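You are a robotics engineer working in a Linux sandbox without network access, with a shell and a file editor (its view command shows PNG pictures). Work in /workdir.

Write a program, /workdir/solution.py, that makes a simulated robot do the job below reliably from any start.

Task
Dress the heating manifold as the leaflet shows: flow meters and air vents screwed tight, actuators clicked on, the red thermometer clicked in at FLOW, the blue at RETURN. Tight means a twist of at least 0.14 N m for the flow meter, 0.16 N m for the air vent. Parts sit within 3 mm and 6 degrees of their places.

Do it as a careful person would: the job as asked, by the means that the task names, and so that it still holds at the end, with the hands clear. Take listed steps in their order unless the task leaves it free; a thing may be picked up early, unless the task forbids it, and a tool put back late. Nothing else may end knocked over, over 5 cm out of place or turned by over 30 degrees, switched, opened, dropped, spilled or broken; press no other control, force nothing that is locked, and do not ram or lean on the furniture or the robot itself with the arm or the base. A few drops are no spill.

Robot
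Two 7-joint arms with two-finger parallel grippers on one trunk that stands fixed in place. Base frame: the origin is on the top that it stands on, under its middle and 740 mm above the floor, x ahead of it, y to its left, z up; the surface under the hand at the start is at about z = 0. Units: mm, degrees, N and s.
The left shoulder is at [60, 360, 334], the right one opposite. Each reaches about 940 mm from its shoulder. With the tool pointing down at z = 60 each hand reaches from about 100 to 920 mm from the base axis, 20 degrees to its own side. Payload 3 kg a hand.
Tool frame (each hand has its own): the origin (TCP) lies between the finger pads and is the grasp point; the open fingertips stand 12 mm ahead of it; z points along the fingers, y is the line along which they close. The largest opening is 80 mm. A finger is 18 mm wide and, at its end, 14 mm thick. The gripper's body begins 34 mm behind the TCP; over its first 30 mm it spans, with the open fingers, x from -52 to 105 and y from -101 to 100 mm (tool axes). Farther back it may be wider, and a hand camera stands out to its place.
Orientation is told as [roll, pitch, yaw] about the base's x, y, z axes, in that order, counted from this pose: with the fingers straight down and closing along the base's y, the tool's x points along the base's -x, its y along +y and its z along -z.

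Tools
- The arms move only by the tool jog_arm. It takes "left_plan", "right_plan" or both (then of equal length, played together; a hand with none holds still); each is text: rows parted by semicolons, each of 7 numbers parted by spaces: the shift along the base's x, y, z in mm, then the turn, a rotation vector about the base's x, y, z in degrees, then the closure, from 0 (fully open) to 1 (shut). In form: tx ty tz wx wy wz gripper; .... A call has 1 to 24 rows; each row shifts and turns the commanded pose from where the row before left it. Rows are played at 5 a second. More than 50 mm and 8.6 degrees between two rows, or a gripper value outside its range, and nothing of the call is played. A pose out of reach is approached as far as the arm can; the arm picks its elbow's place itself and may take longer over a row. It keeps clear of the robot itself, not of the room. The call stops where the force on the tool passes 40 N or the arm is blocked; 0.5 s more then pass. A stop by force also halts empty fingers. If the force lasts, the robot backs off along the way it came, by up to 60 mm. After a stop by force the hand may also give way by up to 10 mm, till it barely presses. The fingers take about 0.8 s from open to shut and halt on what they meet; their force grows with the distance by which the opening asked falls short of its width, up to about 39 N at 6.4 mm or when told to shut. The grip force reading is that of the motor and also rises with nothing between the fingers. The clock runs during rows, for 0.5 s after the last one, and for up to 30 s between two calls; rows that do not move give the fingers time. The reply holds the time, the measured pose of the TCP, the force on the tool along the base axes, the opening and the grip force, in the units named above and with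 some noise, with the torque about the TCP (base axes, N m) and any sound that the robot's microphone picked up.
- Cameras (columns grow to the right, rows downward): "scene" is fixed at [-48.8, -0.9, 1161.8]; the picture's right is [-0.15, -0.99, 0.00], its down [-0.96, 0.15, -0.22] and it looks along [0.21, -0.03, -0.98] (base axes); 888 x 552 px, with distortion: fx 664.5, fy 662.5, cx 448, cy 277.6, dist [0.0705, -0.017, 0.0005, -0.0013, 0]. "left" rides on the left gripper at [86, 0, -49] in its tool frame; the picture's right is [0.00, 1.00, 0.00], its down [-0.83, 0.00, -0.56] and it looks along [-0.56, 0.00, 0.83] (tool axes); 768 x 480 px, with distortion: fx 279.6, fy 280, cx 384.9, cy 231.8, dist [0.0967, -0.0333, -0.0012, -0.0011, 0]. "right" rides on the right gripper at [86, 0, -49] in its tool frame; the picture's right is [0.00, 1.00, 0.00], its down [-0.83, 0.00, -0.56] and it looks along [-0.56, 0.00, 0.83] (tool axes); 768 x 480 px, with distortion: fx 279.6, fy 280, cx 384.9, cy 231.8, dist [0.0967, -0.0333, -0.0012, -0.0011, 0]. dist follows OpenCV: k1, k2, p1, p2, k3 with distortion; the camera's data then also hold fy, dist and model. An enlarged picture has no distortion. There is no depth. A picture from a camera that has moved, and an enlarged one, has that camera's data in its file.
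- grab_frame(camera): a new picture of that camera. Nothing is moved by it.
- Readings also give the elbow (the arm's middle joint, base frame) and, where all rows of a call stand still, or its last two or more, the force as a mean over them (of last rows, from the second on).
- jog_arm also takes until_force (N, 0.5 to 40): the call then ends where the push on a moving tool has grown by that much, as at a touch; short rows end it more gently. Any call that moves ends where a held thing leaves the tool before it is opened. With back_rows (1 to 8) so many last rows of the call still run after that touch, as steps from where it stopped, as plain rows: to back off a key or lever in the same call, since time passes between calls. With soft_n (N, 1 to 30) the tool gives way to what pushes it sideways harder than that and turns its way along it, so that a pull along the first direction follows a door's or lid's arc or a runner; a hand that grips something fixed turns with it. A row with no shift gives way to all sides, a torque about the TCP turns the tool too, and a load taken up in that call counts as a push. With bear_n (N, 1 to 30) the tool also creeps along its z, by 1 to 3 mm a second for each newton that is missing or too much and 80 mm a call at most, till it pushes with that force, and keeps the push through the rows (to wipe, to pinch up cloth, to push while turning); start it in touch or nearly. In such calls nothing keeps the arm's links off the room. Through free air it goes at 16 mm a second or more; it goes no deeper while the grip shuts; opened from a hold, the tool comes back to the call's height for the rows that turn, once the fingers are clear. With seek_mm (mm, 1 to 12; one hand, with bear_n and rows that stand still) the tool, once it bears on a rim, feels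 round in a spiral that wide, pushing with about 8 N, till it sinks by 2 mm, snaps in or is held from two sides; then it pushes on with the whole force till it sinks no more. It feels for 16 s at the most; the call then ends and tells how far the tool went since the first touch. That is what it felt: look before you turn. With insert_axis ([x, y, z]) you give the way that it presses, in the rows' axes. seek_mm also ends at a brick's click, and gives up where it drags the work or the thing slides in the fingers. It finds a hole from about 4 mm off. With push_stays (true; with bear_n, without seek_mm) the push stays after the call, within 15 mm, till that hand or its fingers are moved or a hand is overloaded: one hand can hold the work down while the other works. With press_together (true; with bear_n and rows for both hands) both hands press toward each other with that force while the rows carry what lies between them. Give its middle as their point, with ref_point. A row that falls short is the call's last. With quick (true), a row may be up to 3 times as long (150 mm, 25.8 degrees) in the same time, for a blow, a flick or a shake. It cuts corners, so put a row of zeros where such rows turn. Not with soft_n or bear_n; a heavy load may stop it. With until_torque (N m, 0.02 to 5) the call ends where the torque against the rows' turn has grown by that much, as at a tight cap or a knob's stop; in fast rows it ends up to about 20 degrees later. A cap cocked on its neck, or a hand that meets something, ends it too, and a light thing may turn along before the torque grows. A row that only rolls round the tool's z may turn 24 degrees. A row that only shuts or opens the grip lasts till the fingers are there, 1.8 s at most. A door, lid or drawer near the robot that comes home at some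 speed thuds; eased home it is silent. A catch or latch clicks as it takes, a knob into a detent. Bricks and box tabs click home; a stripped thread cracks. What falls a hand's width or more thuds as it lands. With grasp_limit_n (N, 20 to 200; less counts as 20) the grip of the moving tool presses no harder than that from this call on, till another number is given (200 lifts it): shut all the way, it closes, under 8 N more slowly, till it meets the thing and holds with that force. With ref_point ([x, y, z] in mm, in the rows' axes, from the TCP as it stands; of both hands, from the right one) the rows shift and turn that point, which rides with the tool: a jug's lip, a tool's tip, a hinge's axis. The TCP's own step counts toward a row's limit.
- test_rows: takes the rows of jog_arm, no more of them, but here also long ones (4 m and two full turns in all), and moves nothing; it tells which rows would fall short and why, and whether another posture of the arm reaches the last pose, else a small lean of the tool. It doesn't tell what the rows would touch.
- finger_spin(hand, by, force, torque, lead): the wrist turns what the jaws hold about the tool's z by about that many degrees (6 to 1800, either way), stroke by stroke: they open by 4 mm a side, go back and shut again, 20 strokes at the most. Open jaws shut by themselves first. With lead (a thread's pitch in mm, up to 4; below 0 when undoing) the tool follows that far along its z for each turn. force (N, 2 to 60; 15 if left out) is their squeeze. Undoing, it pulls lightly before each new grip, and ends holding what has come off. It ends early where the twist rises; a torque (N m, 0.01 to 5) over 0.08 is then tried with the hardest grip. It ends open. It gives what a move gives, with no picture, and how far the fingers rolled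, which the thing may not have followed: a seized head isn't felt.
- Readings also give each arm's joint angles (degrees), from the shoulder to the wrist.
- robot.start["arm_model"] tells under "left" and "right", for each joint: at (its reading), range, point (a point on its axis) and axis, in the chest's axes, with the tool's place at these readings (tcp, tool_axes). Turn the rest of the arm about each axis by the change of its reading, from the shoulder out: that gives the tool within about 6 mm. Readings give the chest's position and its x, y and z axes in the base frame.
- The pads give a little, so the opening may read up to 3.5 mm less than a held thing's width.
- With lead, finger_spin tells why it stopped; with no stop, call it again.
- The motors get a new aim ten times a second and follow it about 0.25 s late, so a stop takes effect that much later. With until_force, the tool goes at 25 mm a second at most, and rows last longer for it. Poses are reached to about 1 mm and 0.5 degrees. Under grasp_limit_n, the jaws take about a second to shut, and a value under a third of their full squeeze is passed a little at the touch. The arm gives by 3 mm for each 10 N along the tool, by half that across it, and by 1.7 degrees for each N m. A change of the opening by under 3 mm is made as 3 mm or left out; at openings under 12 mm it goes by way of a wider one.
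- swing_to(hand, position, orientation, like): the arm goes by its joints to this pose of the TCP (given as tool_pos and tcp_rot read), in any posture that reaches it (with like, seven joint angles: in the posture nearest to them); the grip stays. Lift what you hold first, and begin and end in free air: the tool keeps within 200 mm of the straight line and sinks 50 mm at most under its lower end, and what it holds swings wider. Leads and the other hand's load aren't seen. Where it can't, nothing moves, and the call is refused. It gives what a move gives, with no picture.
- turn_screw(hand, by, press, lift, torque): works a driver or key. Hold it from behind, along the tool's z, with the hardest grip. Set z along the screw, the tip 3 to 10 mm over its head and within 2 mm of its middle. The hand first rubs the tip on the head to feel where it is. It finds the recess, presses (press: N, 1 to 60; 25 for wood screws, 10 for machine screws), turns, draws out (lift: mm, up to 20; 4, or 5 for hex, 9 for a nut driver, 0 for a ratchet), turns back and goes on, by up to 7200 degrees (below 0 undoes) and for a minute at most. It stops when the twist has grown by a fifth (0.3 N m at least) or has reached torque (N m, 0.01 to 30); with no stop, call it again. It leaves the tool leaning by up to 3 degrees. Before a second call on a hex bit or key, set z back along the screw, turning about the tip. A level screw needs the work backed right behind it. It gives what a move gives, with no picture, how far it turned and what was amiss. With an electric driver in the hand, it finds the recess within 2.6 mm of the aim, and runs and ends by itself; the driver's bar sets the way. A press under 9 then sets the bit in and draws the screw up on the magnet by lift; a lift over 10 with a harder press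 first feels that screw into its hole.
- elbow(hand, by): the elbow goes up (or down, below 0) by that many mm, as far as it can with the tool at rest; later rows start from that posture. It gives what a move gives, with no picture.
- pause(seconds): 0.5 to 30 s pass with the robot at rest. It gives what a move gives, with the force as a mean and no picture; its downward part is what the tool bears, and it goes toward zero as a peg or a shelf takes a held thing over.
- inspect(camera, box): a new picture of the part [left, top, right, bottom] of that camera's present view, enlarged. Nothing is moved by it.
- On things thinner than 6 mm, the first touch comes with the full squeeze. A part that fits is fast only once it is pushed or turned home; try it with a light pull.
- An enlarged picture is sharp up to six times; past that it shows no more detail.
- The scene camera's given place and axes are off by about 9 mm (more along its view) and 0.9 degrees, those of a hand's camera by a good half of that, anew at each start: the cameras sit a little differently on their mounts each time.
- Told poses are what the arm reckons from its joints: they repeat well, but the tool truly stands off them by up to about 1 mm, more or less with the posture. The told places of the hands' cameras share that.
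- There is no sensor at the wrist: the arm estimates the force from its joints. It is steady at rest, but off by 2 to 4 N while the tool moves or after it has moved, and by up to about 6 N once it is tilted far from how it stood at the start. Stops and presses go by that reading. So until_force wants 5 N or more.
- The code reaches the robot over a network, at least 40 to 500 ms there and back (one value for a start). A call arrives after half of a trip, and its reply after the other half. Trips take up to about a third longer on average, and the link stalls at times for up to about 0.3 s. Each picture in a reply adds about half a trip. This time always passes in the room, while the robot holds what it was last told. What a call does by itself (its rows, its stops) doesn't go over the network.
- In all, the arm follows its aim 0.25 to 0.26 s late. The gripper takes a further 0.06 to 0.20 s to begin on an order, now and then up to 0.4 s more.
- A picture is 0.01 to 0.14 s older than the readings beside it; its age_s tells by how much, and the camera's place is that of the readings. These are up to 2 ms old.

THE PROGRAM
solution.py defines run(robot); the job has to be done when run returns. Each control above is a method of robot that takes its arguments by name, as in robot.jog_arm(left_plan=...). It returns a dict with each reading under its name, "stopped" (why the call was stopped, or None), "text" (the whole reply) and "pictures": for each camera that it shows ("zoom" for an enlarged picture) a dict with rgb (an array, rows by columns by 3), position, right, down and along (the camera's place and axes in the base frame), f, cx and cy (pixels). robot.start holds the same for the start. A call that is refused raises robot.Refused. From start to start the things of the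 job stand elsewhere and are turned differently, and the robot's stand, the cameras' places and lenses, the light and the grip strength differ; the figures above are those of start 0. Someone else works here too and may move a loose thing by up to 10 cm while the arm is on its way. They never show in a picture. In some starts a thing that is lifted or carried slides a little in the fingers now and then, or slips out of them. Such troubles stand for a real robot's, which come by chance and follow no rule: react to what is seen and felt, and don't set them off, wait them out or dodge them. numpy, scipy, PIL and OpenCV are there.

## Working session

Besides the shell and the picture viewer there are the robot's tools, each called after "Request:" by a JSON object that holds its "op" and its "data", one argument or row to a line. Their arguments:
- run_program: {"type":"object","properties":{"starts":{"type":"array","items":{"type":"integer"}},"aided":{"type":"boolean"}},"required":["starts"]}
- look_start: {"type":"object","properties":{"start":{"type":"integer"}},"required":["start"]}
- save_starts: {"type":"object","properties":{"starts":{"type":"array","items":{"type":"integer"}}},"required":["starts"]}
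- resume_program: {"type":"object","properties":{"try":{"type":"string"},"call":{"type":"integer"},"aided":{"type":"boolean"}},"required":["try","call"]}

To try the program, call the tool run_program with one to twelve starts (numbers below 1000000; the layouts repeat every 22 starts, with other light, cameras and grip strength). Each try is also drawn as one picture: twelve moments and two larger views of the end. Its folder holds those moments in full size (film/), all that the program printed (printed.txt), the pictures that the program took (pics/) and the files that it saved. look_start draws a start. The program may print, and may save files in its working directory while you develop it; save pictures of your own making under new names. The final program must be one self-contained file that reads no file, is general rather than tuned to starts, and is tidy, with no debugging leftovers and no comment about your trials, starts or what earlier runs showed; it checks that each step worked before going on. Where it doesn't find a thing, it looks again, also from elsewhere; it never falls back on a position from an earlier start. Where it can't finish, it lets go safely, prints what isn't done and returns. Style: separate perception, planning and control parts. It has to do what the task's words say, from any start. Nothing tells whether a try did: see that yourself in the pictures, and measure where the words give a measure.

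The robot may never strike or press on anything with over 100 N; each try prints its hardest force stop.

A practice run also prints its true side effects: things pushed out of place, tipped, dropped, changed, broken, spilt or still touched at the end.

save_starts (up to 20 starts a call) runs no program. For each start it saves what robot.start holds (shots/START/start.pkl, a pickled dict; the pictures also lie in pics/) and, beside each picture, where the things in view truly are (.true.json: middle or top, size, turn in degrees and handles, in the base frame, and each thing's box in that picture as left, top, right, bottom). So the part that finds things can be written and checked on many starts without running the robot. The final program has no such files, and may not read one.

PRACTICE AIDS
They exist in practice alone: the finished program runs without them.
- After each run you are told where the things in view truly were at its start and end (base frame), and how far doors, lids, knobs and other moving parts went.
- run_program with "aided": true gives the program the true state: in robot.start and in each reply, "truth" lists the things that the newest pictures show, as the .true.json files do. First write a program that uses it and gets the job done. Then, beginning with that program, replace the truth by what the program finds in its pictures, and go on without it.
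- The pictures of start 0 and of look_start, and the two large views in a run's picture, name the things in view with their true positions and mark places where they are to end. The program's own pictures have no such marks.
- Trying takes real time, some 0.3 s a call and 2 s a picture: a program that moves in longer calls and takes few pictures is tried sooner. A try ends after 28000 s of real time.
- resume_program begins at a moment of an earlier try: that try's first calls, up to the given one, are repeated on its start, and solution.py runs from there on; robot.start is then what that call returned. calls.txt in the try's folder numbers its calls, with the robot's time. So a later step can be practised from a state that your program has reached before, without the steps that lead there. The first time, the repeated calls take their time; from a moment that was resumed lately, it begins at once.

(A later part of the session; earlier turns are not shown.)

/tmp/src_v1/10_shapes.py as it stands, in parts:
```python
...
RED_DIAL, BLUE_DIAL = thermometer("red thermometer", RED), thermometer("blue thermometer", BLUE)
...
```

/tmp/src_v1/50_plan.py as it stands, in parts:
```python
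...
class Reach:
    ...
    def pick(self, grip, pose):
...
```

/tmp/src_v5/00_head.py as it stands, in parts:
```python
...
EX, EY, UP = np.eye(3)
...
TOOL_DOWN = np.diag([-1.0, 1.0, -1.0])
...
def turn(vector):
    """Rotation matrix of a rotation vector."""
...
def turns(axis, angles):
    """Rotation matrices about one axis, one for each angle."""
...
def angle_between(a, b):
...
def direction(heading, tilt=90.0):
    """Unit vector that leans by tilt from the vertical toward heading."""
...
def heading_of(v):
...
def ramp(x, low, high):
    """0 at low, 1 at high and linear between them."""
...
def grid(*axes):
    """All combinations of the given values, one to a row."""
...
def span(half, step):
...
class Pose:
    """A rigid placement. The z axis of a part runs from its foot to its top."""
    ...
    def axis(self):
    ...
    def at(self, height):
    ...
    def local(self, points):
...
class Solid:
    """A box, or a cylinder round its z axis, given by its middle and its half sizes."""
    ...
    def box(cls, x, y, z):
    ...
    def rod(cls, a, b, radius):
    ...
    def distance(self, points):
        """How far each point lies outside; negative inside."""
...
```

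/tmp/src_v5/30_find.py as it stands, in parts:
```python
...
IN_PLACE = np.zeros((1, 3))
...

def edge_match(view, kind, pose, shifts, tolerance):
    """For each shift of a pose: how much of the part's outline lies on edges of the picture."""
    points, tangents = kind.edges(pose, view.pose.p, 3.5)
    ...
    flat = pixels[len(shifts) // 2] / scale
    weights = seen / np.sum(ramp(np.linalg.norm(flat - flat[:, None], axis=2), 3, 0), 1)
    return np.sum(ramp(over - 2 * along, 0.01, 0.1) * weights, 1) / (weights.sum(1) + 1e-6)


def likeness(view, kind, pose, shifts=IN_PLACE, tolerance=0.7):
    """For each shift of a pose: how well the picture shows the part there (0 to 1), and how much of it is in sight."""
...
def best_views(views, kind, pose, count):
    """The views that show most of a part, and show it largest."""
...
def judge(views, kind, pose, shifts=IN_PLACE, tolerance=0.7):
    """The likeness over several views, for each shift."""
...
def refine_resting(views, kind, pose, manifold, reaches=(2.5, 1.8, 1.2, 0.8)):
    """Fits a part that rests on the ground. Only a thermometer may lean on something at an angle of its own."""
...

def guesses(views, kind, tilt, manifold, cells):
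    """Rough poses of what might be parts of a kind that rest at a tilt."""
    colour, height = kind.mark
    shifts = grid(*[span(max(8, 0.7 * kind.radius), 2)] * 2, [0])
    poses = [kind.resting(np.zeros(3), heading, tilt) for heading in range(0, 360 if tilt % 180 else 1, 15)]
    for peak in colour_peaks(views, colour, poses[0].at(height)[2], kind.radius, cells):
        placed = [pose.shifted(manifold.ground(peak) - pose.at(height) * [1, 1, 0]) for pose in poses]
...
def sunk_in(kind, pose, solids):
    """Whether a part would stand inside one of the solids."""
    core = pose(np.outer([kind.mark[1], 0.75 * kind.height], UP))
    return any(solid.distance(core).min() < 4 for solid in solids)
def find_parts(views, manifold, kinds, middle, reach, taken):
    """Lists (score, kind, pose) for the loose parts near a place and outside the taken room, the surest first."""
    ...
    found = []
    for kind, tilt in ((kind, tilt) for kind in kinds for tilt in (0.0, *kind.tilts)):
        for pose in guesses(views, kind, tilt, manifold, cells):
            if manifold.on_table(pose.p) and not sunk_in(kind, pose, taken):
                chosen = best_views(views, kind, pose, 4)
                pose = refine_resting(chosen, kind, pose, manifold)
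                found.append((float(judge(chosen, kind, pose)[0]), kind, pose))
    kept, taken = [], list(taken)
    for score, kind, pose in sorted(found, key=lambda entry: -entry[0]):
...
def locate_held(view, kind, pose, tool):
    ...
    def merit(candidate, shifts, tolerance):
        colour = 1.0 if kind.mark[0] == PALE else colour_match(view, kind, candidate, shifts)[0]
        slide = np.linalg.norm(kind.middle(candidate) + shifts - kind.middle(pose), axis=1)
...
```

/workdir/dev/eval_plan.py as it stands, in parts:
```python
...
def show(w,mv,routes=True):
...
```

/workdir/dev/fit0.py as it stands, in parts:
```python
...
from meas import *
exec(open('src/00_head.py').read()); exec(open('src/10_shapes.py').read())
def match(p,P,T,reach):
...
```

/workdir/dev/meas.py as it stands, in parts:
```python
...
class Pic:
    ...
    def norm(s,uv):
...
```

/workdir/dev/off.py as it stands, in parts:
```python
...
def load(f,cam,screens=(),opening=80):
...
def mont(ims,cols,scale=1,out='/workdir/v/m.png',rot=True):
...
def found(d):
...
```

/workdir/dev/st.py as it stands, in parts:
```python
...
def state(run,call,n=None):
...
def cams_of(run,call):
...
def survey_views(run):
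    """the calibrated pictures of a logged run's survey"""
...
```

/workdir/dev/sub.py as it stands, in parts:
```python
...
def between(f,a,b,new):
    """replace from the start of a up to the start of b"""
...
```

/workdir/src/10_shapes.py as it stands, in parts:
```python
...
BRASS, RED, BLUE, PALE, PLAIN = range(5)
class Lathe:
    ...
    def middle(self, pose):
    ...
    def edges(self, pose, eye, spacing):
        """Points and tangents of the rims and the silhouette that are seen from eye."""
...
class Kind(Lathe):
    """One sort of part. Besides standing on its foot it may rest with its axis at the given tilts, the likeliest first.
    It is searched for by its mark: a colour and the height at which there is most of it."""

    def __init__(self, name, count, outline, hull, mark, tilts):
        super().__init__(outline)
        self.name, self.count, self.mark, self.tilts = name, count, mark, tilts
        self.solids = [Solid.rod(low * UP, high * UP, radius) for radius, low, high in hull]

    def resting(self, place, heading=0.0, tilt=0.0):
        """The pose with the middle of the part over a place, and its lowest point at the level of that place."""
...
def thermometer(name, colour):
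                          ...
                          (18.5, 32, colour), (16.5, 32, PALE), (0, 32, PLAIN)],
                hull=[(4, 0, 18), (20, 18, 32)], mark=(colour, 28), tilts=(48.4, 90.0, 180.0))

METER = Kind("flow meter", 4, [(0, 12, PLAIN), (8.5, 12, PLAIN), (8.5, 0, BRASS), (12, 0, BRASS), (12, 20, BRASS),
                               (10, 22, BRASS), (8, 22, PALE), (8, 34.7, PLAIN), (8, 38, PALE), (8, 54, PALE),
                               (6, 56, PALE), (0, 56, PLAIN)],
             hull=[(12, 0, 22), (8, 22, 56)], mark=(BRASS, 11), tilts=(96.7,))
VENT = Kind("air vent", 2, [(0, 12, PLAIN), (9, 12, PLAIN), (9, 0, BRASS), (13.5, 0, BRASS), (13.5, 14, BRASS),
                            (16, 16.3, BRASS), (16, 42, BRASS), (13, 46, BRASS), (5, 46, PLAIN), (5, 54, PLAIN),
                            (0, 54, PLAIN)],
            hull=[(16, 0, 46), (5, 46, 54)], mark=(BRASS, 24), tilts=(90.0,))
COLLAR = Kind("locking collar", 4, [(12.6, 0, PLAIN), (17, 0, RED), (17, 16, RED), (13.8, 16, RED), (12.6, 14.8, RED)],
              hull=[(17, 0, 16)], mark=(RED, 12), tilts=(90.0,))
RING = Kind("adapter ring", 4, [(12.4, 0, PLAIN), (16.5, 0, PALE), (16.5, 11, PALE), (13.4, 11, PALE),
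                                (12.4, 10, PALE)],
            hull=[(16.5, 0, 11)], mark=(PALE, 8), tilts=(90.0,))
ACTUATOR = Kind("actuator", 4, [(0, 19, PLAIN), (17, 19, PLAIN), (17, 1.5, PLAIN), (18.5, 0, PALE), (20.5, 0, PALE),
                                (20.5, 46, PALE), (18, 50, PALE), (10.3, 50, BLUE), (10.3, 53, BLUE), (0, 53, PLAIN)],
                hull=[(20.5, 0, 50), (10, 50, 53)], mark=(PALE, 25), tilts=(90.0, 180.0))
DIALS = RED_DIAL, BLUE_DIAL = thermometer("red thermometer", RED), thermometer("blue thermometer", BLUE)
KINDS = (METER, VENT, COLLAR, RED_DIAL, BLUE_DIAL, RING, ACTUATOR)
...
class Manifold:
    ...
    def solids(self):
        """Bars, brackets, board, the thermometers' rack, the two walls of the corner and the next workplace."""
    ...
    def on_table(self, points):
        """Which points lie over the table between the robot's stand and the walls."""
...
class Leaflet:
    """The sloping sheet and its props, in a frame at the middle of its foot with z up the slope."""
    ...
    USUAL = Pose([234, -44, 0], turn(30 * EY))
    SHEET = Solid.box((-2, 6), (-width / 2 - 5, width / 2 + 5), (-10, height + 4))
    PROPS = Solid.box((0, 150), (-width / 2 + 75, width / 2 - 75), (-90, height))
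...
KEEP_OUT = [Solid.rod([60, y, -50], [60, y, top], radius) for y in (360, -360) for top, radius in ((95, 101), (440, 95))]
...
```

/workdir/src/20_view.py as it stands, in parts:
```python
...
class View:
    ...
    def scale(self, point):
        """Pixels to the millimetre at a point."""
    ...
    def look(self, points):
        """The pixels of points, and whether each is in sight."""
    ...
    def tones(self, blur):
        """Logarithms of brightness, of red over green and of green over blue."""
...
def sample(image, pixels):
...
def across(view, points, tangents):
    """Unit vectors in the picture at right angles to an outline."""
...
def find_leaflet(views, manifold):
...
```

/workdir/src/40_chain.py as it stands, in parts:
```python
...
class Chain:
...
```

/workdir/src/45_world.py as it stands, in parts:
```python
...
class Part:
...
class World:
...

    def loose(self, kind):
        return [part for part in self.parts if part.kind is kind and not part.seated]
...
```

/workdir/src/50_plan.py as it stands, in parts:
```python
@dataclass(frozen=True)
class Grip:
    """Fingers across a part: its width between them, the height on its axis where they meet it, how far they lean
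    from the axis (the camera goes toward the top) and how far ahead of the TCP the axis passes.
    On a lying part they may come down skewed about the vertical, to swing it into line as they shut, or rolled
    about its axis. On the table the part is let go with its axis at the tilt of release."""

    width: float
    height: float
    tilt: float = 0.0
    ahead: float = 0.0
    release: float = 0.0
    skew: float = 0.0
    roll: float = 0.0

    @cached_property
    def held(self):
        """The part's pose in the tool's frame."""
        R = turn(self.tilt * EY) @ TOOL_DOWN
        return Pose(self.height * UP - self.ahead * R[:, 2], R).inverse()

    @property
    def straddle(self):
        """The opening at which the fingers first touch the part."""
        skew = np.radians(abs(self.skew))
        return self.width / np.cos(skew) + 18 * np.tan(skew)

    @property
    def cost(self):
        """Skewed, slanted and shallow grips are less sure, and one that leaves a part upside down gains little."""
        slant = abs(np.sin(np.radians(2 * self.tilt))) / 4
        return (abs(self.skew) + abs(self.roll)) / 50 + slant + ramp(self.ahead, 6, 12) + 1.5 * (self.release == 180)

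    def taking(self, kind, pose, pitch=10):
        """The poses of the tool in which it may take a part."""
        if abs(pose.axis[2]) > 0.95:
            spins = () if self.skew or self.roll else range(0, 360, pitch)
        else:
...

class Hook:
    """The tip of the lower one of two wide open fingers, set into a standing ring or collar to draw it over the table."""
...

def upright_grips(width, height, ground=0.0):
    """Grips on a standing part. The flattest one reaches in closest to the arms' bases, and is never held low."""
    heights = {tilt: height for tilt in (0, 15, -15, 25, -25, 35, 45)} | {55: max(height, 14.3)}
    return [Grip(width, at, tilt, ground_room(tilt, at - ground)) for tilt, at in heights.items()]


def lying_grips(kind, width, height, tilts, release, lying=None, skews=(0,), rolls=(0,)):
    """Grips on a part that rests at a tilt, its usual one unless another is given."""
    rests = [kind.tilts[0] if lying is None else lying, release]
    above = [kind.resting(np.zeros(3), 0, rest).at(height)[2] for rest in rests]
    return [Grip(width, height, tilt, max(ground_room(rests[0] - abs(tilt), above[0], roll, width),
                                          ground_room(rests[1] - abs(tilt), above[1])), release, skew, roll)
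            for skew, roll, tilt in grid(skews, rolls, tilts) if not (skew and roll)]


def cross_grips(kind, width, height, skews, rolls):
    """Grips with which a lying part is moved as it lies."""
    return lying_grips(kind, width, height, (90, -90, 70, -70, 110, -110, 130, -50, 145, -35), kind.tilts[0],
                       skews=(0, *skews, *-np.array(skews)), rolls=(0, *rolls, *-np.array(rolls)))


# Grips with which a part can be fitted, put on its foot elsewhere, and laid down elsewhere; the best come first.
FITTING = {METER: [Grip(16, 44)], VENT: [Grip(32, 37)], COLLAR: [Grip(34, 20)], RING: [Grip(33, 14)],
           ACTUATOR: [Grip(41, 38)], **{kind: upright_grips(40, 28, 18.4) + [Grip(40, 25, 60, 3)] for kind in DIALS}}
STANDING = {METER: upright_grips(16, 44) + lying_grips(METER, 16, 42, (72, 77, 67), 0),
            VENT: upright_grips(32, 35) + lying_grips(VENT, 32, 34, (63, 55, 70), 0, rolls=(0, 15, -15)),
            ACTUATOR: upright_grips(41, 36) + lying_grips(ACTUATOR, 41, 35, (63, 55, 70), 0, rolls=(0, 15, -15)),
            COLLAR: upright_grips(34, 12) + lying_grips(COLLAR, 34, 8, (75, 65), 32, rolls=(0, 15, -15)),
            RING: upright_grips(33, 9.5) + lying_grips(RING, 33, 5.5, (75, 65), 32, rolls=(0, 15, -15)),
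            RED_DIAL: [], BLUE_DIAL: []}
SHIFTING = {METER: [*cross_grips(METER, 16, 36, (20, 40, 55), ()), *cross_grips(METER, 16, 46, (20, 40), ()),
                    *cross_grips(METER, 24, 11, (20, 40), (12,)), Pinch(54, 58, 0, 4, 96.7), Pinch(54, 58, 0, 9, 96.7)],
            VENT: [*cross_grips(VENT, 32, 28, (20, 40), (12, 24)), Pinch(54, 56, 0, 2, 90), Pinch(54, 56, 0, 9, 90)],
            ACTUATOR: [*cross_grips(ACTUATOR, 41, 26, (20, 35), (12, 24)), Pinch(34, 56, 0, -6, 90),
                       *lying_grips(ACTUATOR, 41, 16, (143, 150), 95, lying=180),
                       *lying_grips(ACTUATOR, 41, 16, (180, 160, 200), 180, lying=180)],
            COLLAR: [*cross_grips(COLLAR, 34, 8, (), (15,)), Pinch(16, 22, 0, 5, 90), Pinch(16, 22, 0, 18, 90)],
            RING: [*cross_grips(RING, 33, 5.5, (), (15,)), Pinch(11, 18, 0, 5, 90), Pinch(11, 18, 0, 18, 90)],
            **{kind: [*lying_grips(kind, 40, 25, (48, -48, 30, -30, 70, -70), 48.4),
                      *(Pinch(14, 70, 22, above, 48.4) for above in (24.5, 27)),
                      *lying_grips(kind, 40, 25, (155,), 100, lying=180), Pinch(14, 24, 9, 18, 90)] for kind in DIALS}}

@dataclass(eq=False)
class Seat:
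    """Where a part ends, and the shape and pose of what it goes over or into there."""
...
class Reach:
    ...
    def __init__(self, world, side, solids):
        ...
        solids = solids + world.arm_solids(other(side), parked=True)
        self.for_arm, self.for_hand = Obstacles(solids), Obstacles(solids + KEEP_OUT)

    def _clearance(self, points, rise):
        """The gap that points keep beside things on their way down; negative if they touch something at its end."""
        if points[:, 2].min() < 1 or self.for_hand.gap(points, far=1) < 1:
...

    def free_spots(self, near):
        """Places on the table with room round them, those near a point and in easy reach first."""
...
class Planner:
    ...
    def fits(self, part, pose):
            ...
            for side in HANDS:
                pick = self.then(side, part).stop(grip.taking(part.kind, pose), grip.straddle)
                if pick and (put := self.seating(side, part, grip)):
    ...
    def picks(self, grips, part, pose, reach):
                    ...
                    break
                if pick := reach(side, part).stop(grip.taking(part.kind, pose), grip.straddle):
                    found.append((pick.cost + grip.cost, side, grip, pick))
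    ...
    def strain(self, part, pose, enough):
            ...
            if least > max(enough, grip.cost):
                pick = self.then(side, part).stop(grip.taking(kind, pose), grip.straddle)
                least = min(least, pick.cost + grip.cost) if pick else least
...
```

```bash
cd /workdir && export OMP_NUM_THREADS=1 OPENBLAS_NUM_THREADS=1 && cp -r src /tmp/src_v6 && python3 - <<'E'
import sys; sys.path.insert(0,'dev'); from sub import *
f='src/10_shapes.py'
sub(f,'''It is searched for by its mark: a colour and the height at which there is most of it."""

    def __init__(self, name, count, outline, hull, mark, tilts):
        super().__init__(outline)
        self.name, self.count, self.mark, self.tilts = name, count, mark, tilts
''','''It is searched for by its marks: a colour, the height at which there is most of it and its radius there."""

    def __init__(self, name, count, outline, hull, marks, tilts):
        super().__init__(outline)
        self.name, self.count, self.marks, self.tilts = name, count, marks, tilts
''')
sub(f,'mark=(colour, 28)','marks=[(colour, 28, 20)]')
sub(f,'mark=(BRASS, 11)','marks=[(BRASS, 11, 12)]')
sub(f,'mark=(BRASS, 24)','marks=[(BRASS, 24, 16)]')
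sub(f,'mark=(RED, 12)','marks=[(RED, 12, 17)]')
sub(f,'mark=(PALE, 8)','marks=[(PALE, 8, 16.5)]')
sub(f,'mark=(PALE, 25)','marks=[(PALE, 25, 20.5), (BLUE, 52, 6)]')
sub(f,'SHEET = Solid.box((-2, 6)','SHEET = Solid.box((-2, 12)')
f='src/30_find.py'
sub(f,'''def edge_match(view, kind, pose, shifts, tolerance):
    """For each shift of a pose: how much of the part's outline lies on edges of the picture."""''','''def edge_match(view, kind, pose, shifts, tolerance, whole=False):
    """For each shift of a pose: how much of the outline in sight, or of the whole one, lies on edges of the picture."""''')
sub(f,'''    weights = seen / np.sum(ramp(np.linalg.norm(flat - flat[:, None], axis=2), 3, 0), 1)
    return np.sum(ramp(over - 2 * along, 0.01, 0.1) * weights, 1) / (weights.sum(1) + 1e-6)''','''    weights = 1 / np.sum(ramp(np.linalg.norm(flat - flat[:, None], axis=2), 3, 0), 1)
    return (ramp(over - 2 * along, 0.01, 0.1) * seen) @ weights / ((seen | whole) @ weights + 1e-6)''')
sub(f,'''def guesses(views, kind, tilt, manifold, cells):
    """Rough poses of what might be parts of a kind that rest at a tilt."""
    colour, height = kind.mark
''','''def guesses(views, kind, tilt, mark, manifold, cells):
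    """Rough poses of what might be parts of a kind that rest at a tilt."""
    colour, height, radius = mark
''')
sub(f,"poses[0].at(height)[2], kind.radius, cells)","poses[0].at(height)[2], radius, cells)")
sub(f,"np.outer([kind.mark[1], 0.75","np.outer([kind.marks[0][1], 0.75")
sub(f,'''    for kind, tilt in ((kind, tilt) for kind in kinds for tilt in (0.0, *kind.tilts)):
        for pose in guesses(views, kind, tilt, manifold, cells):
            if manifold.on_table(pose.p) and not sunk_in(kind, pose, taken):
                chosen = best_views(views, kind, pose, 4)
                pose = refine_resting(chosen, kind, pose, manifold)
                found.append((float(judge(chosen, kind, pose)[0]), kind, pose))
''','''    for kind, tilt, mark in ((kind, tilt, mark) for kind in kinds for tilt in (0.0, *kind.tilts) for mark in kind.marks):
        for pose in guesses(views, kind, tilt, mark, manifold, cells):
            if manifold.on_table(pose.p) and not sunk_in(kind, pose, taken):
                chosen = best_views(views, kind, pose, 4)
                pose = refine_resting(chosen, kind, pose, manifold)
                if any(edge_match(view, kind, pose, IN_PLACE, 0.7, whole=True)[0] > 0.36 for view in chosen):
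                    found.append((float(judge(chosen, kind, pose)[0]), kind, pose))
''')
sub(f,"kind.mark[0] == PALE","kind.marks[0][0] == PALE")
E
grep -n "\.mark\b" src/*.py dev/log.py; cat > /tmp/q59.py <<'E'
exec(open('/workdir/dev/st.py').read())
run='044_start59'
w0,W=survey_views(run); lf=find_leaflet(W,w0.manifold); print(lf.p,heading_of(lf.R[:,0]))
w,A=state(run,1175); w.leaflet=lf; C=cams_of(run,1175)
d='/workdir/runs/'+run
calls=[(int(l.split()[0]),l.split()[-1]) for l in open(d+'/calls.txt') if l.split() and l.split()[-1] in('inspect','grab_frame')]
fs=sorted((f for f in glob.glob(d+'/pics/*.png') if '/000_' not in f),key=lambda f:int(os.path.basename(f).split('_')[0]))
for lo,hi in ((1021,1031),(1031,1086),(1200,1254),(1254,1304),(1304,1357)):
    V=[load(f,C[f[:-4].split('_')[-1]],w.furniture()) for f,(c,k) in zip(fs,calls) if lo<=c<hi and k=='grab_frame']; t=time.time()
    F=find_parts(V,w.manifold,[ACTUATOR,RING],w.manifold.pose([75,52,0]),(385,730),w.things())
    print(lo,len(V),[(k.name[:3],round(s,2),k.middle(p).round().tolist(),round(heading_of(p.axis)),round(angle_between(p.axis,UP))) for s,k,p in F],round(time.time()-t))
E
python3 /tmp/q59.py
```

```text
[508.24  -1.27   0.  ] -0.7645346074545738
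1021 2 [('ada', 0.81, [512.0, 2.0, 16.0], 179, 90), ('act', 0.76, [394.0, -289.0, 20.0], 8, 90), ('act', 0.72, [605.0, -222.0, 20.0], -129, 90), ('ada', 0.5, [509.0, -192.0, 16.0], 179, 90), ('ada', 0.5, [460.0, -453.0, 16.0], 144, 90)] 9
1031 14 [('act', 0.8, [394.0, -290.0, 20.0], 10, 90), ('act', 0.67, [265.0, -271.0, 20.0], 41, 90), ('act', 0.65, [606.0, -224.0, 26.0], 74, 180), ('act', 0.64, [611.0, -198.0, 20.0], 133, 90), ('ada', 0.49, [575.0, 589.0, 16.0], -48, 90)] 27
1200 14 [('act', 0.72, [607.0, -221.0, 20.0], -131, 90), ('ada', 0.69, [709.0, -491.0, 16.0], -131, 90)] 25
1254 14 [('act', 0.73, [607.0, -220.0, 20.0], -130, 90), ('ada', 0.67, [678.0, -345.0, 16.0], 96, 90), ('ada', 0.57, [513.0, 122.0, 16.0], -178, 90), ('ada', 0.57, [680.0, -317.0, 16.0], -106, 90)] 27
1304 14 [('act', 0.68, [605.0, -225.0, 26.0], 57, 180), ('act', 0.62, [614.0, -199.0, 20.0], 139, 90), ('ada', 0.56, [575.0, 585.0, 16.0], 139, 90), ('ada', 0.51, [512.0, 107.0, 16.0], 180, 90), ('ada', 0.48, [549.0, 543.0, 16.0], -50, 90)] 24
```

```bash
cd /workdir && export OMP_NUM_THREADS=1 OPENBLAS_NUM_THREADS=1 && cat >> /tmp/q59.py <<'E'
    ALL=globals().setdefault('ALL',[]); ALL+=[(V,s,k,p) for s,k,p in F if k is RING or p.p[0]>560]
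I=[]
for V,s,k,P in ALL:
    for v in best_views(V,k,P,2):
        px=v.look(k.middle(P)[None])[0][0]; sc=v.scale(P.p); h=55*sc
        im=cv2.getRectSubPix(v.rgb,(int(2*h),int(2*h)),tuple(map(float,px))); z=200/int(2*h); im=cv2.resize(im,(200,200),interpolation=cv2.INTER_CUBIC)
        e,seen=v.look(k.edges(P,v.pose.p,3)[0])
        for u in (e[seen]-px)*z+100: cv2.circle(im,(int(u[0]*16),int(u[1]*16)),8,(0,255,0),-1,cv2.LINE_AA,4)
        cv2.putText(im,f"{s:.2f} {k.middle(P)[:2].round().astype(int).tolist()} {likeness(v,k,P)[0][0]:.2f}",(2,14),0,.45,(255,255,0),1,cv2.LINE_AA); I.append(im)
mont(I,8,rot=False)
E
python3 /tmp/q59.py >/dev/null
```

```text
(no output)
```

View /workdir/v/m.png

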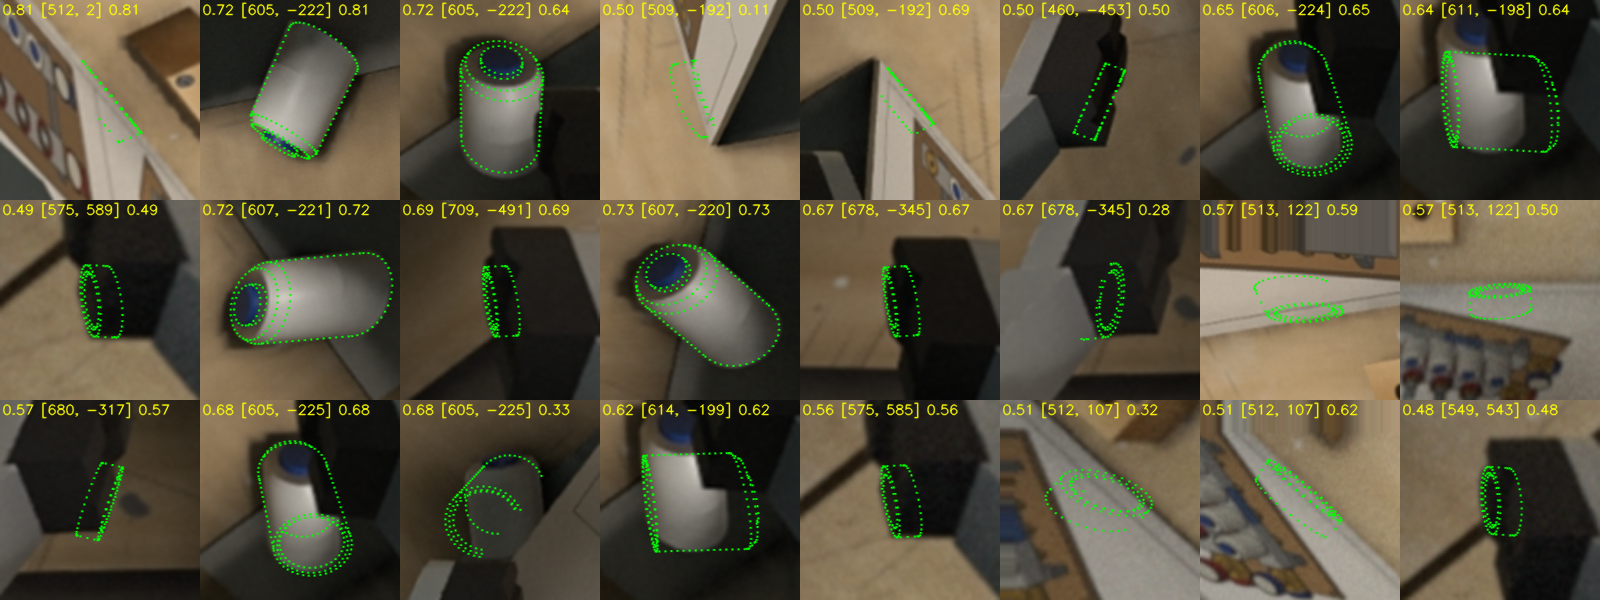

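```bash
cd /workdir && export OMP_NUM_THREADS=1 OPENBLAS_NUM_THREADS=1 && cat >> dev/st.py <<'E'
def searches(run):
    """(call, world, views, middle, reach) of each recount after the survey of a logged run"""
    d=glob.glob(f'/workdir/runs/{run}*')[0]; L=open(d+'/log.txt').read().split('\n'); w0,W=survey_views(run); lf=find_leaflet(W,w0.manifold)
    calls=[(int(l.split()[0]),l.split()[-1]) for l in open(d+'/calls.txt') if l.split() and l.split()[-1] in('inspect','grab_frame')]
    fs=sorted((f for f in glob.glob(d+'/pics/*.png') if '/000_' not in f),key=lambda f:int(os.path.basename(f).split('_')[0]))
    wid={}; now={'l':80,'r':80}; rec=[]
    for l in L:
        m=re.match(r'\[(\d+)\] [ *] \w+ ([lr]) .* w ([\d.]+) q7',l)
        if m: now=dict(now); now[m[2]]=float(m[3]); wid[int(m[1])]=now
        if 'RECOUNT' in l: rec.append(int(l[1:l.index(']')]))
    states=sorted(int(f[-8:-4]) for f in glob.glob(d+'/state*.pkl'))
    for lo,hi in zip(rec,rec[1:]):
        st=max([s for s in states if s<hi] or [0]); w,_=state(run,st); w.leaflet=lf; C=cams_of(run,states[0]); V=[]
        for f,(c,k) in zip(fs,calls):
            if lo<c<=hi and k=='grab_frame' and (sd:=f[:-4].split('_')[-1]) in C: V.append(load(f,C[sd],w.furniture(),wid[max(x for x in wid if x<c)][sd[0]]))
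        yield hi,w,V
E
cat > /tmp/q.py <<'E'
exec(open('/workdir/dev/st.py').read())
from multiprocessing import Pool
def allround(view,kind,pose,tolerance=.7,pw=2):
    points, tangents = kind.edges(pose, view.pose.p, 3.5)
    pixels, seen = view.look(points[None])
    scale = view.scale(kind.middle(pose)); blur = max(tolerance * scale, 1.0)
    n=across(view, points, tangents); normals = n * 1.3 * blur; tones = view.tones(blur * 0.8)
    over, along = (np.linalg.norm(sample(tones, pixels + way) - sample(tones, pixels - way), axis=2) for way in (normals, normals[:, ::-1] * [1, -1]))
    flat = pixels[0] / scale
    w = 1 / np.sum(ramp(np.linalg.norm(flat - flat[:, None], axis=2), 3, 0), 1)
    m=(ramp(over - 2 * along, 0.01, 0.1)*seen)[0]
    out=n*np.sign(np.sum(n*(flat-flat.mean(0)),1))[:,None]
    D=np.array([direction(a)[:2] for a in range(0,360,30)]); S=np.maximum(out@D.T,0)**pw*w[:,None]
    return (m@S/S.sum(0)).min()
def go(run):
    out=[]
    for call,w,V in searches(run):
        if not V: continue
        F=find_parts(V,w.manifold,[ACTUATOR,RING],w.manifold.pose([75,52,0]),(385,730),w.things())
        for s,k,P in F:
            ch=best_views(V,k,P,4); v=ch[0]
            px=v.look(k.middle(P)[None])[0][0]; sc=v.scale(P.p); h=55*sc
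            im=cv2.getRectSubPix(v.rgb,(int(2*h),int(2*h)),tuple(map(float,px))); z=200/int(2*h); im=cv2.resize(im,(200,200),interpolation=cv2.INTER_CUBIC)
            e,seen=v.look(k.edges(P,v.pose.p,3)[0])
            for u in (e[seen]-px)*z+100: cv2.circle(im,(int(u[0]*16),int(u[1]*16)),8,(0,255,0),-1,cv2.LINE_AA,4)
            cv2.putText(im,f"{s:.2f} r{max(allround(v,k,P) for v in ch):.2f} {max(allround(v,k,P,pw=6) for v in ch):.2f} n{len(ch)} {run[-2:]}",(2,14),0,.45,(255,255,0),1,cv2.LINE_AA); out.append(im)
    return out
with Pool(2) as p: I=sum(p.map(go,['044_start59','044_start58','044_start60','044_start56','041_start44','041_start54'],1),[])
print(len(I)); mont(I[:48],8,rot=False)
E
timeout 570 python3 /tmp/q.py
```

```text
24
```

View /workdir/v/m.png

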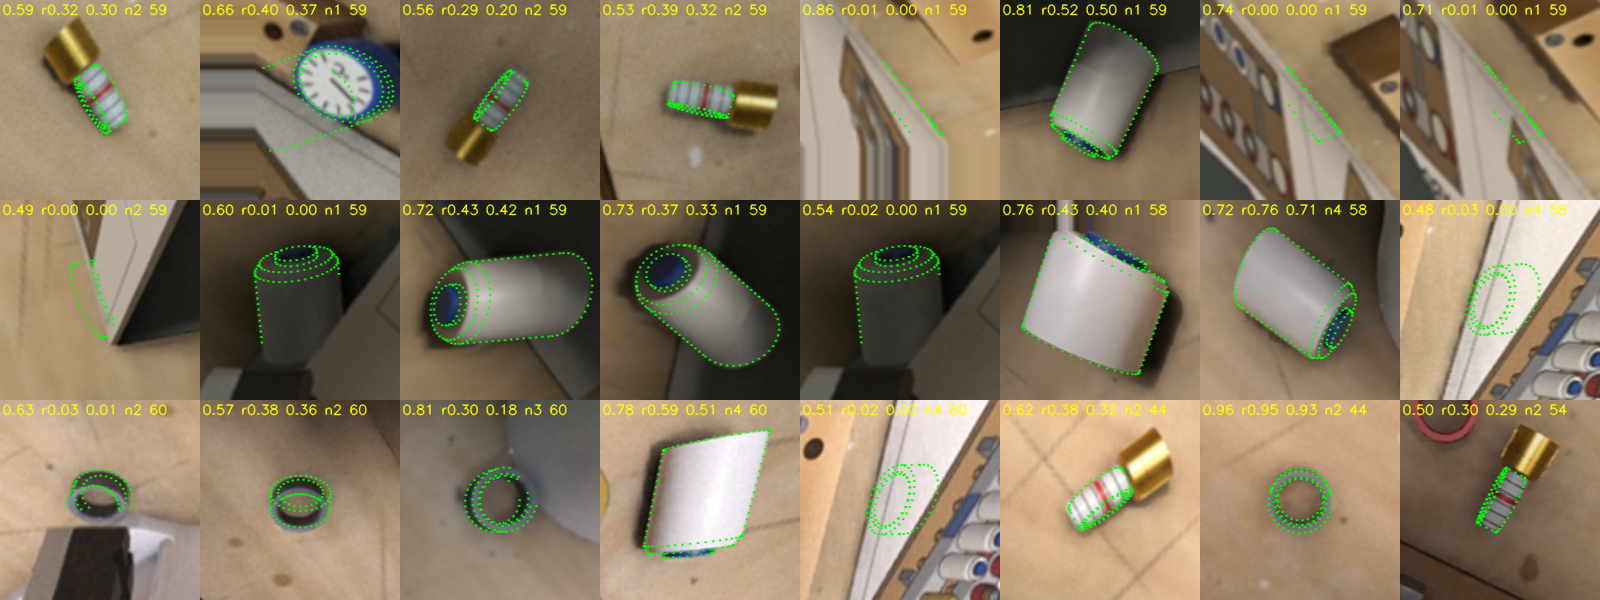

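```bash
cd /workdir && export OMP_NUM_THREADS=1 OPENBLAS_NUM_THREADS=1 && python3 - <<'E'
import sys; sys.path.insert(0,'dev'); from sub import *
f='src/30_find.py'
between(f,'def edge_match(','def likeness(','''def edge_hits(view, kind, pose, shifts, tolerance):
    """For each shift of a pose and each point of the part's outline: how clear an edge the picture shows there,
    and whether the point is in sight. Also each point's share of the outline, and the way that it faces."""
    points, tangents = kind.edges(pose, view.pose.p, 3.5)
    pixels, seen = view.look(points + shifts[:, None])
    scale = view.scale(kind.middle(pose))
    blur = max(tolerance * scale, 1.0)
    normals, tones = across(view, points, tangents), view.tones(blur * 0.8)
    over, along = (np.linalg.norm(sample(tones, pixels + way) - sample(tones, pixels - way), axis=2)
                   for way in 1.3 * blur * np.array([normals, normals[:, ::-1] * [1, -1]]))
    flat = pixels[len(shifts) // 2] / scale
    shares = 1 / np.sum(ramp(np.linalg.norm(flat - flat[:, None], axis=2), 3, 0), 1)
    outward = normals * np.sign(np.sum(normals * (flat - flat.mean(0)), 1, keepdims=True))
    return ramp(over - 2 * along, 0.01, 0.1) * seen, seen, shares, outward


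def edge_match(view, kind, pose, shifts, tolerance):
    """For each shift of a pose: how much of the part's outline lies on edges of the picture."""
    hits, seen, shares, _ = edge_hits(view, kind, pose, shifts, tolerance)
    return hits @ shares / (seen @ shares + 1e-6)


def stands_out(view, kind, pose):
    """Whether the picture has edges on all sides of a part. The walls and the leaflet are grey too, but have not."""
    hits, _, shares, outward = edge_hits(view, kind, pose, IN_PLACE, 0.7)
    sides = np.maximum(turns(UP, np.arange(0, 360, 30))[:, :2, 0] @ outward.T, 0) ** 2 * shares
    return np.min(sides @ hits[0] / sides.sum(1)) > 0.12


''')
sub(f,"if any(edge_match(view, kind, pose, IN_PLACE, 0.7, whole=True)[0] > 0.36 for view in chosen):","if not kind.grey or any(stands_out(view, kind, pose) for view in chosen):")
sub(f,"kind.marks[0][0] == PALE","kind.grey")
f='src/10_shapes.py'
sub(f,'''        self.solids = [Solid.rod(low * UP''','''        self.grey = marks[0][0] == PALE
        self.solids = [Solid.rod(low * UP''')
sub(f,'SHEET = Solid.box((-2, 12)','SHEET = Solid.box((-2, 6)')

f='src/50_plan.py'
sub(f,'''    about its axis. On the table the part is let go with its axis at the tilt of release."""
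''','''    about its axis. On the table the part is let go with its axis at the tilt of release."""
''')
sub(f,'''    roll: float = 0.0

    @cached_property
    def held(self):''','''    roll: float = 0.0
    risk: float = 0.0

    @cached_property
    def held(self):''')
sub(f,'''        return (abs(self.skew) + abs(self.roll)) / 50 + slant + ramp(self.ahead, 6, 12) + 1.5 * (self.release == 180)''',
'''        return self.risk + (abs(self.skew) + abs(self.roll)) / 50 + slant + ramp(self.ahead, 6, 12)''')
sub(f,'''"""Skewed, slanted and shallow grips are less sure, and one that leaves a part upside down gains little."""''','''"""Besides its own risk, a grip is less sure if it is skewed, slanted or shallow."""''')
between(f,'''@dataclass(frozen=True)
class Pinch:''','class Hook:','''@dataclass(frozen=True)
class Pinch:
    """Fingers that close along a part that lies at a tilt, from its length down to a width, with the TCP ahead of
    the part's middle, above it and to its side. A leaning thermometer rises onto its rim between them."""

    width: float
    length: float
    release: float
    along: float
    above: float
    aside: float
    skew: float
    roll: float

    @property
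    def straddle(self):
        return self.length + (abs(self.skew) + abs(self.roll)) / 3

    @property
    def cost(self):
        return 0.8 + abs(self.aside) / 20 + abs(self.skew) / 50 + abs(self.roll) / 30

    def taking(self, kind, pose):
        if abs(angle_between(pose.axis, UP) - self.release) > 15:
            return []
        heading = heading_of(pose.axis)
        tcp = kind.middle(pose) + turn(heading * UP) @ [self.along, self.aside, self.above]
        return [Pose(tcp, turn((heading + side + self.skew) * UP) @ turn(lean * EY) @ turn(self.roll * EX) @ TOOL_DOWN)
                for side, lean in grid([90, -90], [*span(30, 6), 38, 46, 55])]

    def leaving(self, kind, taken, spot, heading):
        goal = kind.resting(spot, heading, self.release)
        return goal, [tool for tool in self.taking(kind, goal) if np.allclose(
            turn(-heading * UP) @ tool.R, turn(-heading_of(taken[0].axis) * UP) @ taken[1].R, atol=0.01)]


''')
between(f,'def upright_grips(','@dataclass(eq=False)\nclass Seat','''def upright_grips(width, height, ground=0.0):
    """Grips on a standing part. The flattest ones reach in closest to the arms' bases, and are never held low."""
    places = [(tilt, height, 0.0) for tilt in (0, 15, -15, 25, -25, 35, 45)]
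    places += [(55, max(height, 16.3), 0.0), (55, max(height, 14.3), 0.8)]
    return [Grip(width, at, tilt, ground_room(tilt, at - ground), risk=risk) for tilt, at, risk in places]


def either_way(*values):
    return (0, *values, *-np.array(values))


def lying_grips(kind, width, height, tilts, release, lying=None, skews=(), rolls=(), risk=0.0):
    """Grips on a part that rests at a tilt, its usual one unless another is given."""
    rests = [kind.tilts[0] if lying is None else lying, release]
    above = [kind.resting(np.zeros(3), 0, rest).at(height)[2] for rest in rests]
    return [Grip(width, height, tilt, max(ground_room(rests[0] - abs(tilt), above[0], roll, width),
                                          ground_room(rests[1] - abs(tilt), above[1])), release, skew, roll, risk)
            for skew, roll, tilt in grid(either_way(*skews), either_way(*rolls), tilts)]


def cross_grips(kind, places, skews, rolls):
    """Grips with which a lying part is moved as it lies, at some places given by width, height and risk."""
    tilts = (90, -90, 70, -70, 110, -110, 130, -50, 145, -35)
    grips = [grip for width, height, risk in places
             for grip in lying_grips(kind, width, height, tilts, kind.tilts[0], None, skews, rolls, risk)]
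    return [grip for grip in grips if grip.ahead < 13 and grip.straddle < 77]


def pinches(width, length, release, heights, along=0.0, asides=(), skews=(12,), rolls=()):
    return [Pinch(width, length, release, along, *place)
            for place in grid(heights, either_way(*asides), either_way(*skews), either_way(*rolls))]


# Grips with which a part can be fitted, put on its foot elsewhere, and laid down elsewhere; the best come first.
FITTING = {METER: [Grip(16, 44)], VENT: [Grip(32, 37)], COLLAR: [Grip(34, 20)], RING: [Grip(33, 14)],
           ACTUATOR: [Grip(41, 38)], **{kind: upright_grips(40, 28, 18.4) + [Grip(40, 25, 60, 3)] for kind in DIALS}}
STANDING = {METER: upright_grips(16, 44) + lying_grips(METER, 16, 42, (72, 77, 67), 0),
            VENT: upright_grips(32, 35) + lying_grips(VENT, 32, 34, (63, 55, 70), 0, rolls=(15,)),
            ACTUATOR: upright_grips(41, 36) + lying_grips(ACTUATOR, 41, 35, (63, 55, 70), 0, rolls=(15,)),
            COLLAR: upright_grips(34, 12) + lying_grips(COLLAR, 34, 8, (75, 65), 32, rolls=(15,)),
            RING: upright_grips(33, 9.5) + lying_grips(RING, 33, 5.5, (75, 65), 32, rolls=(15,)),
            RED_DIAL: [], BLUE_DIAL: []}
SHIFTING = {METER: cross_grips(METER, [(16, 36, 0), (16, 46, 0), (24, 11, 0), (24, 4, 0.6)], (20, 40, 55), (12,))
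            + pinches(54, 58, 96.7, (4, 9), asides=(5,), skews=(12, 24), rolls=(12,)),
            VENT: cross_grips(VENT, [(32, 28, 0), (32, 38, 0.4), (32, 19, 0.4), (27, 6, 0.8)], (20, 40), (12, 24))
            + pinches(54, 56, 90, (2, 9), asides=(6,), skews=(12, 24), rolls=(12,)),
            ACTUATOR: cross_grips(ACTUATOR, [(41, 26, 0), (41, 16, 0.3), (41, 36, 0.3), (41, 7, 0.7), (41, 43, 0.7)],
                                  (20, 35), (12, 24))
            + pinches(34, 56, 90, (-6, 0, 5), asides=(6, 12), skews=(12, 24), rolls=(12,))
            + lying_grips(ACTUATOR, 41, 16, (143, 150), 95, lying=180)
            + lying_grips(ACTUATOR, 41, 16, (180, 160, 200), 180, lying=180, risk=1.5),
            COLLAR: cross_grips(COLLAR, [(34, 8, 0)], (), (15,)) + pinches(16, 20, 90, (5, 18)),
            RING: cross_grips(RING, [(33, 5.5, 0)], (), (15,)) + pinches(11, 16, 90, (5, 18)),
            **{kind: lying_grips(kind, 40, 25, (48, -48, 30, -30, 70, -70), 48.4)
               + pinches(14, 70, 48.4, (24.5, 27), along=22) + pinches(14, 22, 90, (18,), along=9)
               + lying_grips(kind, 40, 25, (155,), 100, lying=180) for kind in DIALS}}


''')
E
python3 - <<'E'
exec(open('/workdir/dev/off.py').read())
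for k in KINDS: print(k.name,len(FITTING[k]),len(STANDING[k]),len(SHIFTING[k]),sum(isinstance(g,Pinch) for g in SHIFTING[k]))
E
git -C /workdir status 2>/dev/null | head -1; grep -n "ahead" src/*.py | head -20
```

```text
flow meter 1 12 734 90
air vent 1 18 910 90
locking collar 1 15 36 6
red thermometer 10 0 16 9
blue thermometer 10 0 16 9
adapter ring 1 15 36 6
actuator 1 18 1480 225
src/20_view.py:115:    ahead, here = (view.image(view.pose.local(p)) for p in (points + 0.1 * tangents, points))
src/20_view.py:116:    return unit(ahead - here)[:, ::-1] * [1, -1]
src/50_plan.py:4:    from the axis (the camera goes toward the top) and how far ahead of the TCP the axis passes.
src/50_plan.py:11:    ahead: float = 0.0
src/50_plan.py:21:        return Pose(self.height * UP - self.ahead * R[:, 2], R).inverse()
src/50_plan.py:33:        return self.risk + (abs(self.skew) + abs(self.roll)) / 50 + slant + ramp(self.ahead, 6, 12)
src/50_plan.py:54:    """Fingers that close along a part that lies at a tilt, from its length down to a width, with the TCP ahead of
src/50_plan.py:145:    return [grip for grip in grips if grip.ahead < 13 and grip.straddle < 77]
```

```bash
cd /workdir && export OMP_NUM_THREADS=1 OPENBLAS_NUM_THREADS=1 && python3 - <<'E'
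import sys; sys.path.insert(0,'dev'); from sub import *
f='src/45_world.py'
sub(f,'''    def loose(self, kind):''','''    def headroom(self, kind, pose):
        """How far a part can be lifted before it comes near the back of the leaflet."""
        behind, aside, _ = self.leaflet.local(load_points(kind, pose)).T
        under = (behind > 8) & (np.abs(aside) < Leaflet.width / 2 + 3)
        return np.min(behind[under] / -self.leaflet.R[2, 0] - 20, initial=np.inf)

    def loose(self, kind):''')
f='src/50_plan.py'
sub(f,'''        self.for_arm, self.for_hand = Obstacles(solids), Obstacles(solids + KEEP_OUT)

    def _clearance''','''        self.for_arm, self.for_hand = Obstacles(solids), Obstacles(solids + KEEP_OUT)
        self.headroom = cache(world.headroom)

    def _clearance''')
sub(f,'''    def free_spots(self, near):''','''    def take(self, grip, kind, pose):
        """The easiest stop at which a grip takes a part from a pose."""
        if np.linalg.norm((pose.p - self.chain.shoulder)[:2]) > 920:
            return None
        return self.stop(grip.taking(kind, pose), grip.straddle, np.clip(self.headroom(kind, pose), 20, self.RISE))

    def free_spots(self, near):''')
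sub(f,"self.then(side, part).stop(grip.taking(part.kind, pose), grip.straddle)","self.then(side, part).take(grip, part.kind, pose)")
sub(f,"reach(side, part).stop(grip.taking(part.kind, pose), grip.straddle)","reach(side, part).take(grip, part.kind, pose)")
sub(f,"self.then(side, part).stop(grip.taking(kind, pose), grip.straddle)","self.then(side, part).take(grip, kind, pose)")
E
cat > /tmp/q.py <<'E'
exec(open('/workdir/dev/st.py').read())
exec(open('/workdir/dev/eval_plan.py').read().split("from multiprocessing import Pool")[1].split("if __name__")[0])
from multiprocessing import Pool
def go(a):
    run,call=a; w0,W=survey_views(run); lf=find_leaflet(W,w0.manifold); w,A=state(run,call); w.leaflet=lf
    for p in w.loose(ACTUATOR):
        if p.middle[0]>300: s=A.todo[0]; p.pose=s.pose; p.seated=True; s.part=p
    if '59' in run: w.parts.append(Part(ACTUATOR,ACTUATOR.resting([606,-221,0],-130,90)))
    print(run,[w.headroom(p.kind,p.pose) for p in w.loose(ACTUATOR)])
    while A.todo:
        t=time.time(); mv=A.next_move()
        if not mv: print(run,'none',time.time()-t); break
        print(run,mv.grip,mv.pick.tool.p,mv.pick.tool.axis,mv.pick.rise,mv.pick.cost,mv.goal.p,show(w,mv),round(time.time()-t))
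with Pool(2) as p: p.map(go,[('044_start58',1025),('044_start59',1175)])
E
python3 /tmp/q.py
```

```text
044_start58 [np.float64(inf)]
044_start58 Grip(width=41, height=7, tilt=np.float64(145.0), ahead=0.0, release=90.0, skew=np.float64(35.0), roll=np.float64(0.0), risk=0.7) [ 159.9  -441.32   20.5 ] [-0.6   0.56 -0.57] 65.0 0.6222826125275465 [ 456.5 -550.    20.5]  Ra~145s35 11
044_start58 Grip(width=41, height=35, tilt=np.float64(70.0), ahead=np.float64(0.2137588461932438), release=0, skew=np.float64(0.0), roll=np.float64(0.0), risk=0.0) [ 421.43 -550.     20.7 ] [ 0.34 -0.   -0.94] 65.0 0.701934999407373 [380. 200.   0.]  Ra^70 6
044_start58 Grip(width=41, height=38, tilt=0.0, ahead=0.0, release=0.0, skew=0.0, roll=0.0, risk=0.0) [380. 200.  38.] [ 0.  0. -1.] 65.0 0.11882069252838212 [ 283.95 -215.23   66.5 ]  La 0
```

```bash
cd /workdir && export OMP_NUM_THREADS=1 OPENBLAS_NUM_THREADS=1 && sed -i "s/^with Pool(2).*/go(('044_start59',1175))/" /tmp/q.py && python3 /tmp/q.py
```

```text
044_start59 [np.float64(94.43053038086869)]
044_start59 none 6.83864688873291
```

```bash
cd /workdir && export OMP_NUM_THREADS=1 OPENBLAS_NUM_THREADS=1 && cat > /tmp/q.py <<'E'
exec(open('/workdir/dev/st.py').read())
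from collections import Counter
run='044_start59'; w0,W=survey_views(run); lf=find_leaflet(W,w0.manifold); w,A=state(run,1175); w.leaflet=lf; w.parts=[p for p in w.parts if p.seated]
P=ACTUATOR.resting([606,-221,0],-130,90); r=Reach(w,'right',w.things()); N=['stand']*3+['base']*8+['bars']*4+['bracket']*2+['board','rack','back wall','east wall','next','sheet','props']
best=[]
for g in SHIFTING[ACTUATOR]:
    for t in g.taking(ACTUATOR,P):
        if t.axis[2]>-.25: continue
        pts=t(hand_points(round(min(g.straddle+2,80))))
        if pts[:,2].min()<1: continue
        out=[]
        for rise in (0,20,65):
            D=[min(s.distance(pts+u*UP).min() for u in (0,rise/2,rise)) for s in r.for_hand.solids[19:24]]; out.append((round(min(D),1),N[19+int(np.argmin(D))]))
        best.append((out[1][0],out,g,t))
best.sort(key=lambda e:-e[0])
for _,o,g,t in best[:14]:
    q=r.chain.solve(t); print(o,[round(float(x)) for x in vars(g).values() if np.isscalar(x)],type(g).__name__,t.axis,None if q is None else (round(arm_gap(r.chain,q,r.for_arm)),round(float(r.chain.awkwardness(q)),1)))
E
python3 /tmp/q.py
```

```text
[(np.float64(9.9), 'back wall'), (np.float64(9.3), 'sheet'), (np.float64(-2.1), 'sheet')] [34, 56, 90, 0, 5, 12, -12, -12] Pinch [-0.14  0.51 -0.85] (-15, 0.2)
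[(np.float64(8.7), 'back wall'), (np.float64(8.7), 'back wall'), (np.float64(-2.6), 'sheet')] [34, 56, 90, 0, 5, 12, 0, -12] Pinch [-0.24  0.47 -0.85] (-24, 0.2)
[(np.float64(16.7), 'sheet'), (np.float64(8.6), 'sheet'), (np.float64(-4.0), 'sheet')] [34, 56, 90, 0, 5, 12, 0, -12] Pinch [-0.17  0.42 -0.89] (-12, 0.2)
[(np.float64(8.1), 'back wall'), (np.float64(8.1), 'back wall'), (np.float64(-3.0), 'sheet')] [34, 56, 90, 0, 5, 12, 12, -12] Pinch [-0.25  0.37 -0.89] (-18, 0.2)
[(np.float64(13.3), 'back wall'), (np.float64(7.8), 'sheet'), (np.float64(-3.3), 'sheet')] [34, 56, 90, 0, 5, 6, 0, -12] Pinch [-0.24  0.47 -0.85] (-22, 0.2)
[(np.float64(7.6), 'back wall'), (np.float64(7.6), 'back wall'), (np.float64(-3.2), 'sheet')] [34, 56, 90, 0, 5, 6, 12, -12] Pinch [-0.33  0.41 -0.85] (-32, 0.2)
[(np.float64(6.9), 'back wall'), (np.float64(6.9), 'back wall'), (np.float64(-3.8), 'sheet')] [34, 56, 90, 0, 0, 12, 0, 0] Pinch [-0.31  0.26 -0.91] (-19, 0.1)
[(np.float64(6.9), 'back wall'), (np.float64(6.9), 'back wall'), (np.float64(-3.8), 'sheet')] [34, 56, 90, 0, 5, 12, 0, 0] Pinch [-0.31  0.26 -0.91] (-16, 0.1)
[(np.float64(5.6), 'props'), (np.float64(5.1), 'sheet'), (np.float64(-4.0), 'sheet')] [34, 56, 90, 0, 0, 6, 0, 0] Pinch [-0.31  0.26 -0.91] (-15, 0.1)
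[(np.float64(5.9), 'props'), (np.float64(5.1), 'sheet'), (np.float64(-3.8), 'sheet')] [34, 56, 90, 0, 5, 0, 12, -12] Pinch [-0.33  0.41 -0.85] (-28, 0.2)
[(np.float64(11.3), 'sheet'), (np.float64(4.6), 'sheet'), (np.float64(-3.6), 'sheet')] [34, 56, 90, 0, 5, 12, -12, -12] Pinch [-0.08  0.44 -0.89] (-6, 0.2)
[(np.float64(7.0), 'props'), (np.float64(3.8), 'sheet'), (np.float64(-4.0), 'sheet')] [34, 56, 90, 0, 5, 6, 12, -12] Pinch [-0.25  0.37 -0.89] (-14, 0.2)
[(np.float64(10.3), 'sheet'), (np.float64(3.8), 'sheet'), (np.float64(-4.0), 'sheet')] [34, 56, 90, 0, 5, 6, -12, -12] Pinch [-0.14  0.51 -0.85] (-13, 0.2)
[(np.float64(11.2), 'sheet'), (np.float64(3.3), 'sheet'), (np.float64(-3.7), 'sheet')] [34, 56, 90, 0, 5, 12, -24, -12] Pinch [-0.03  0.53 -0.85] (-8, 0.3)
```

```bash
cd /workdir && export OMP_NUM_THREADS=1 OPENBLAS_NUM_THREADS=1 && timeout 1500 python3 dev/eval_plan.py > /tmp/eval.txt 2>&1; cat /tmp/eval.txt
```

```text
Still running in the background as job /tmp/bash_jobs.1000/6741c2afd6e7 (pid 17328).
```

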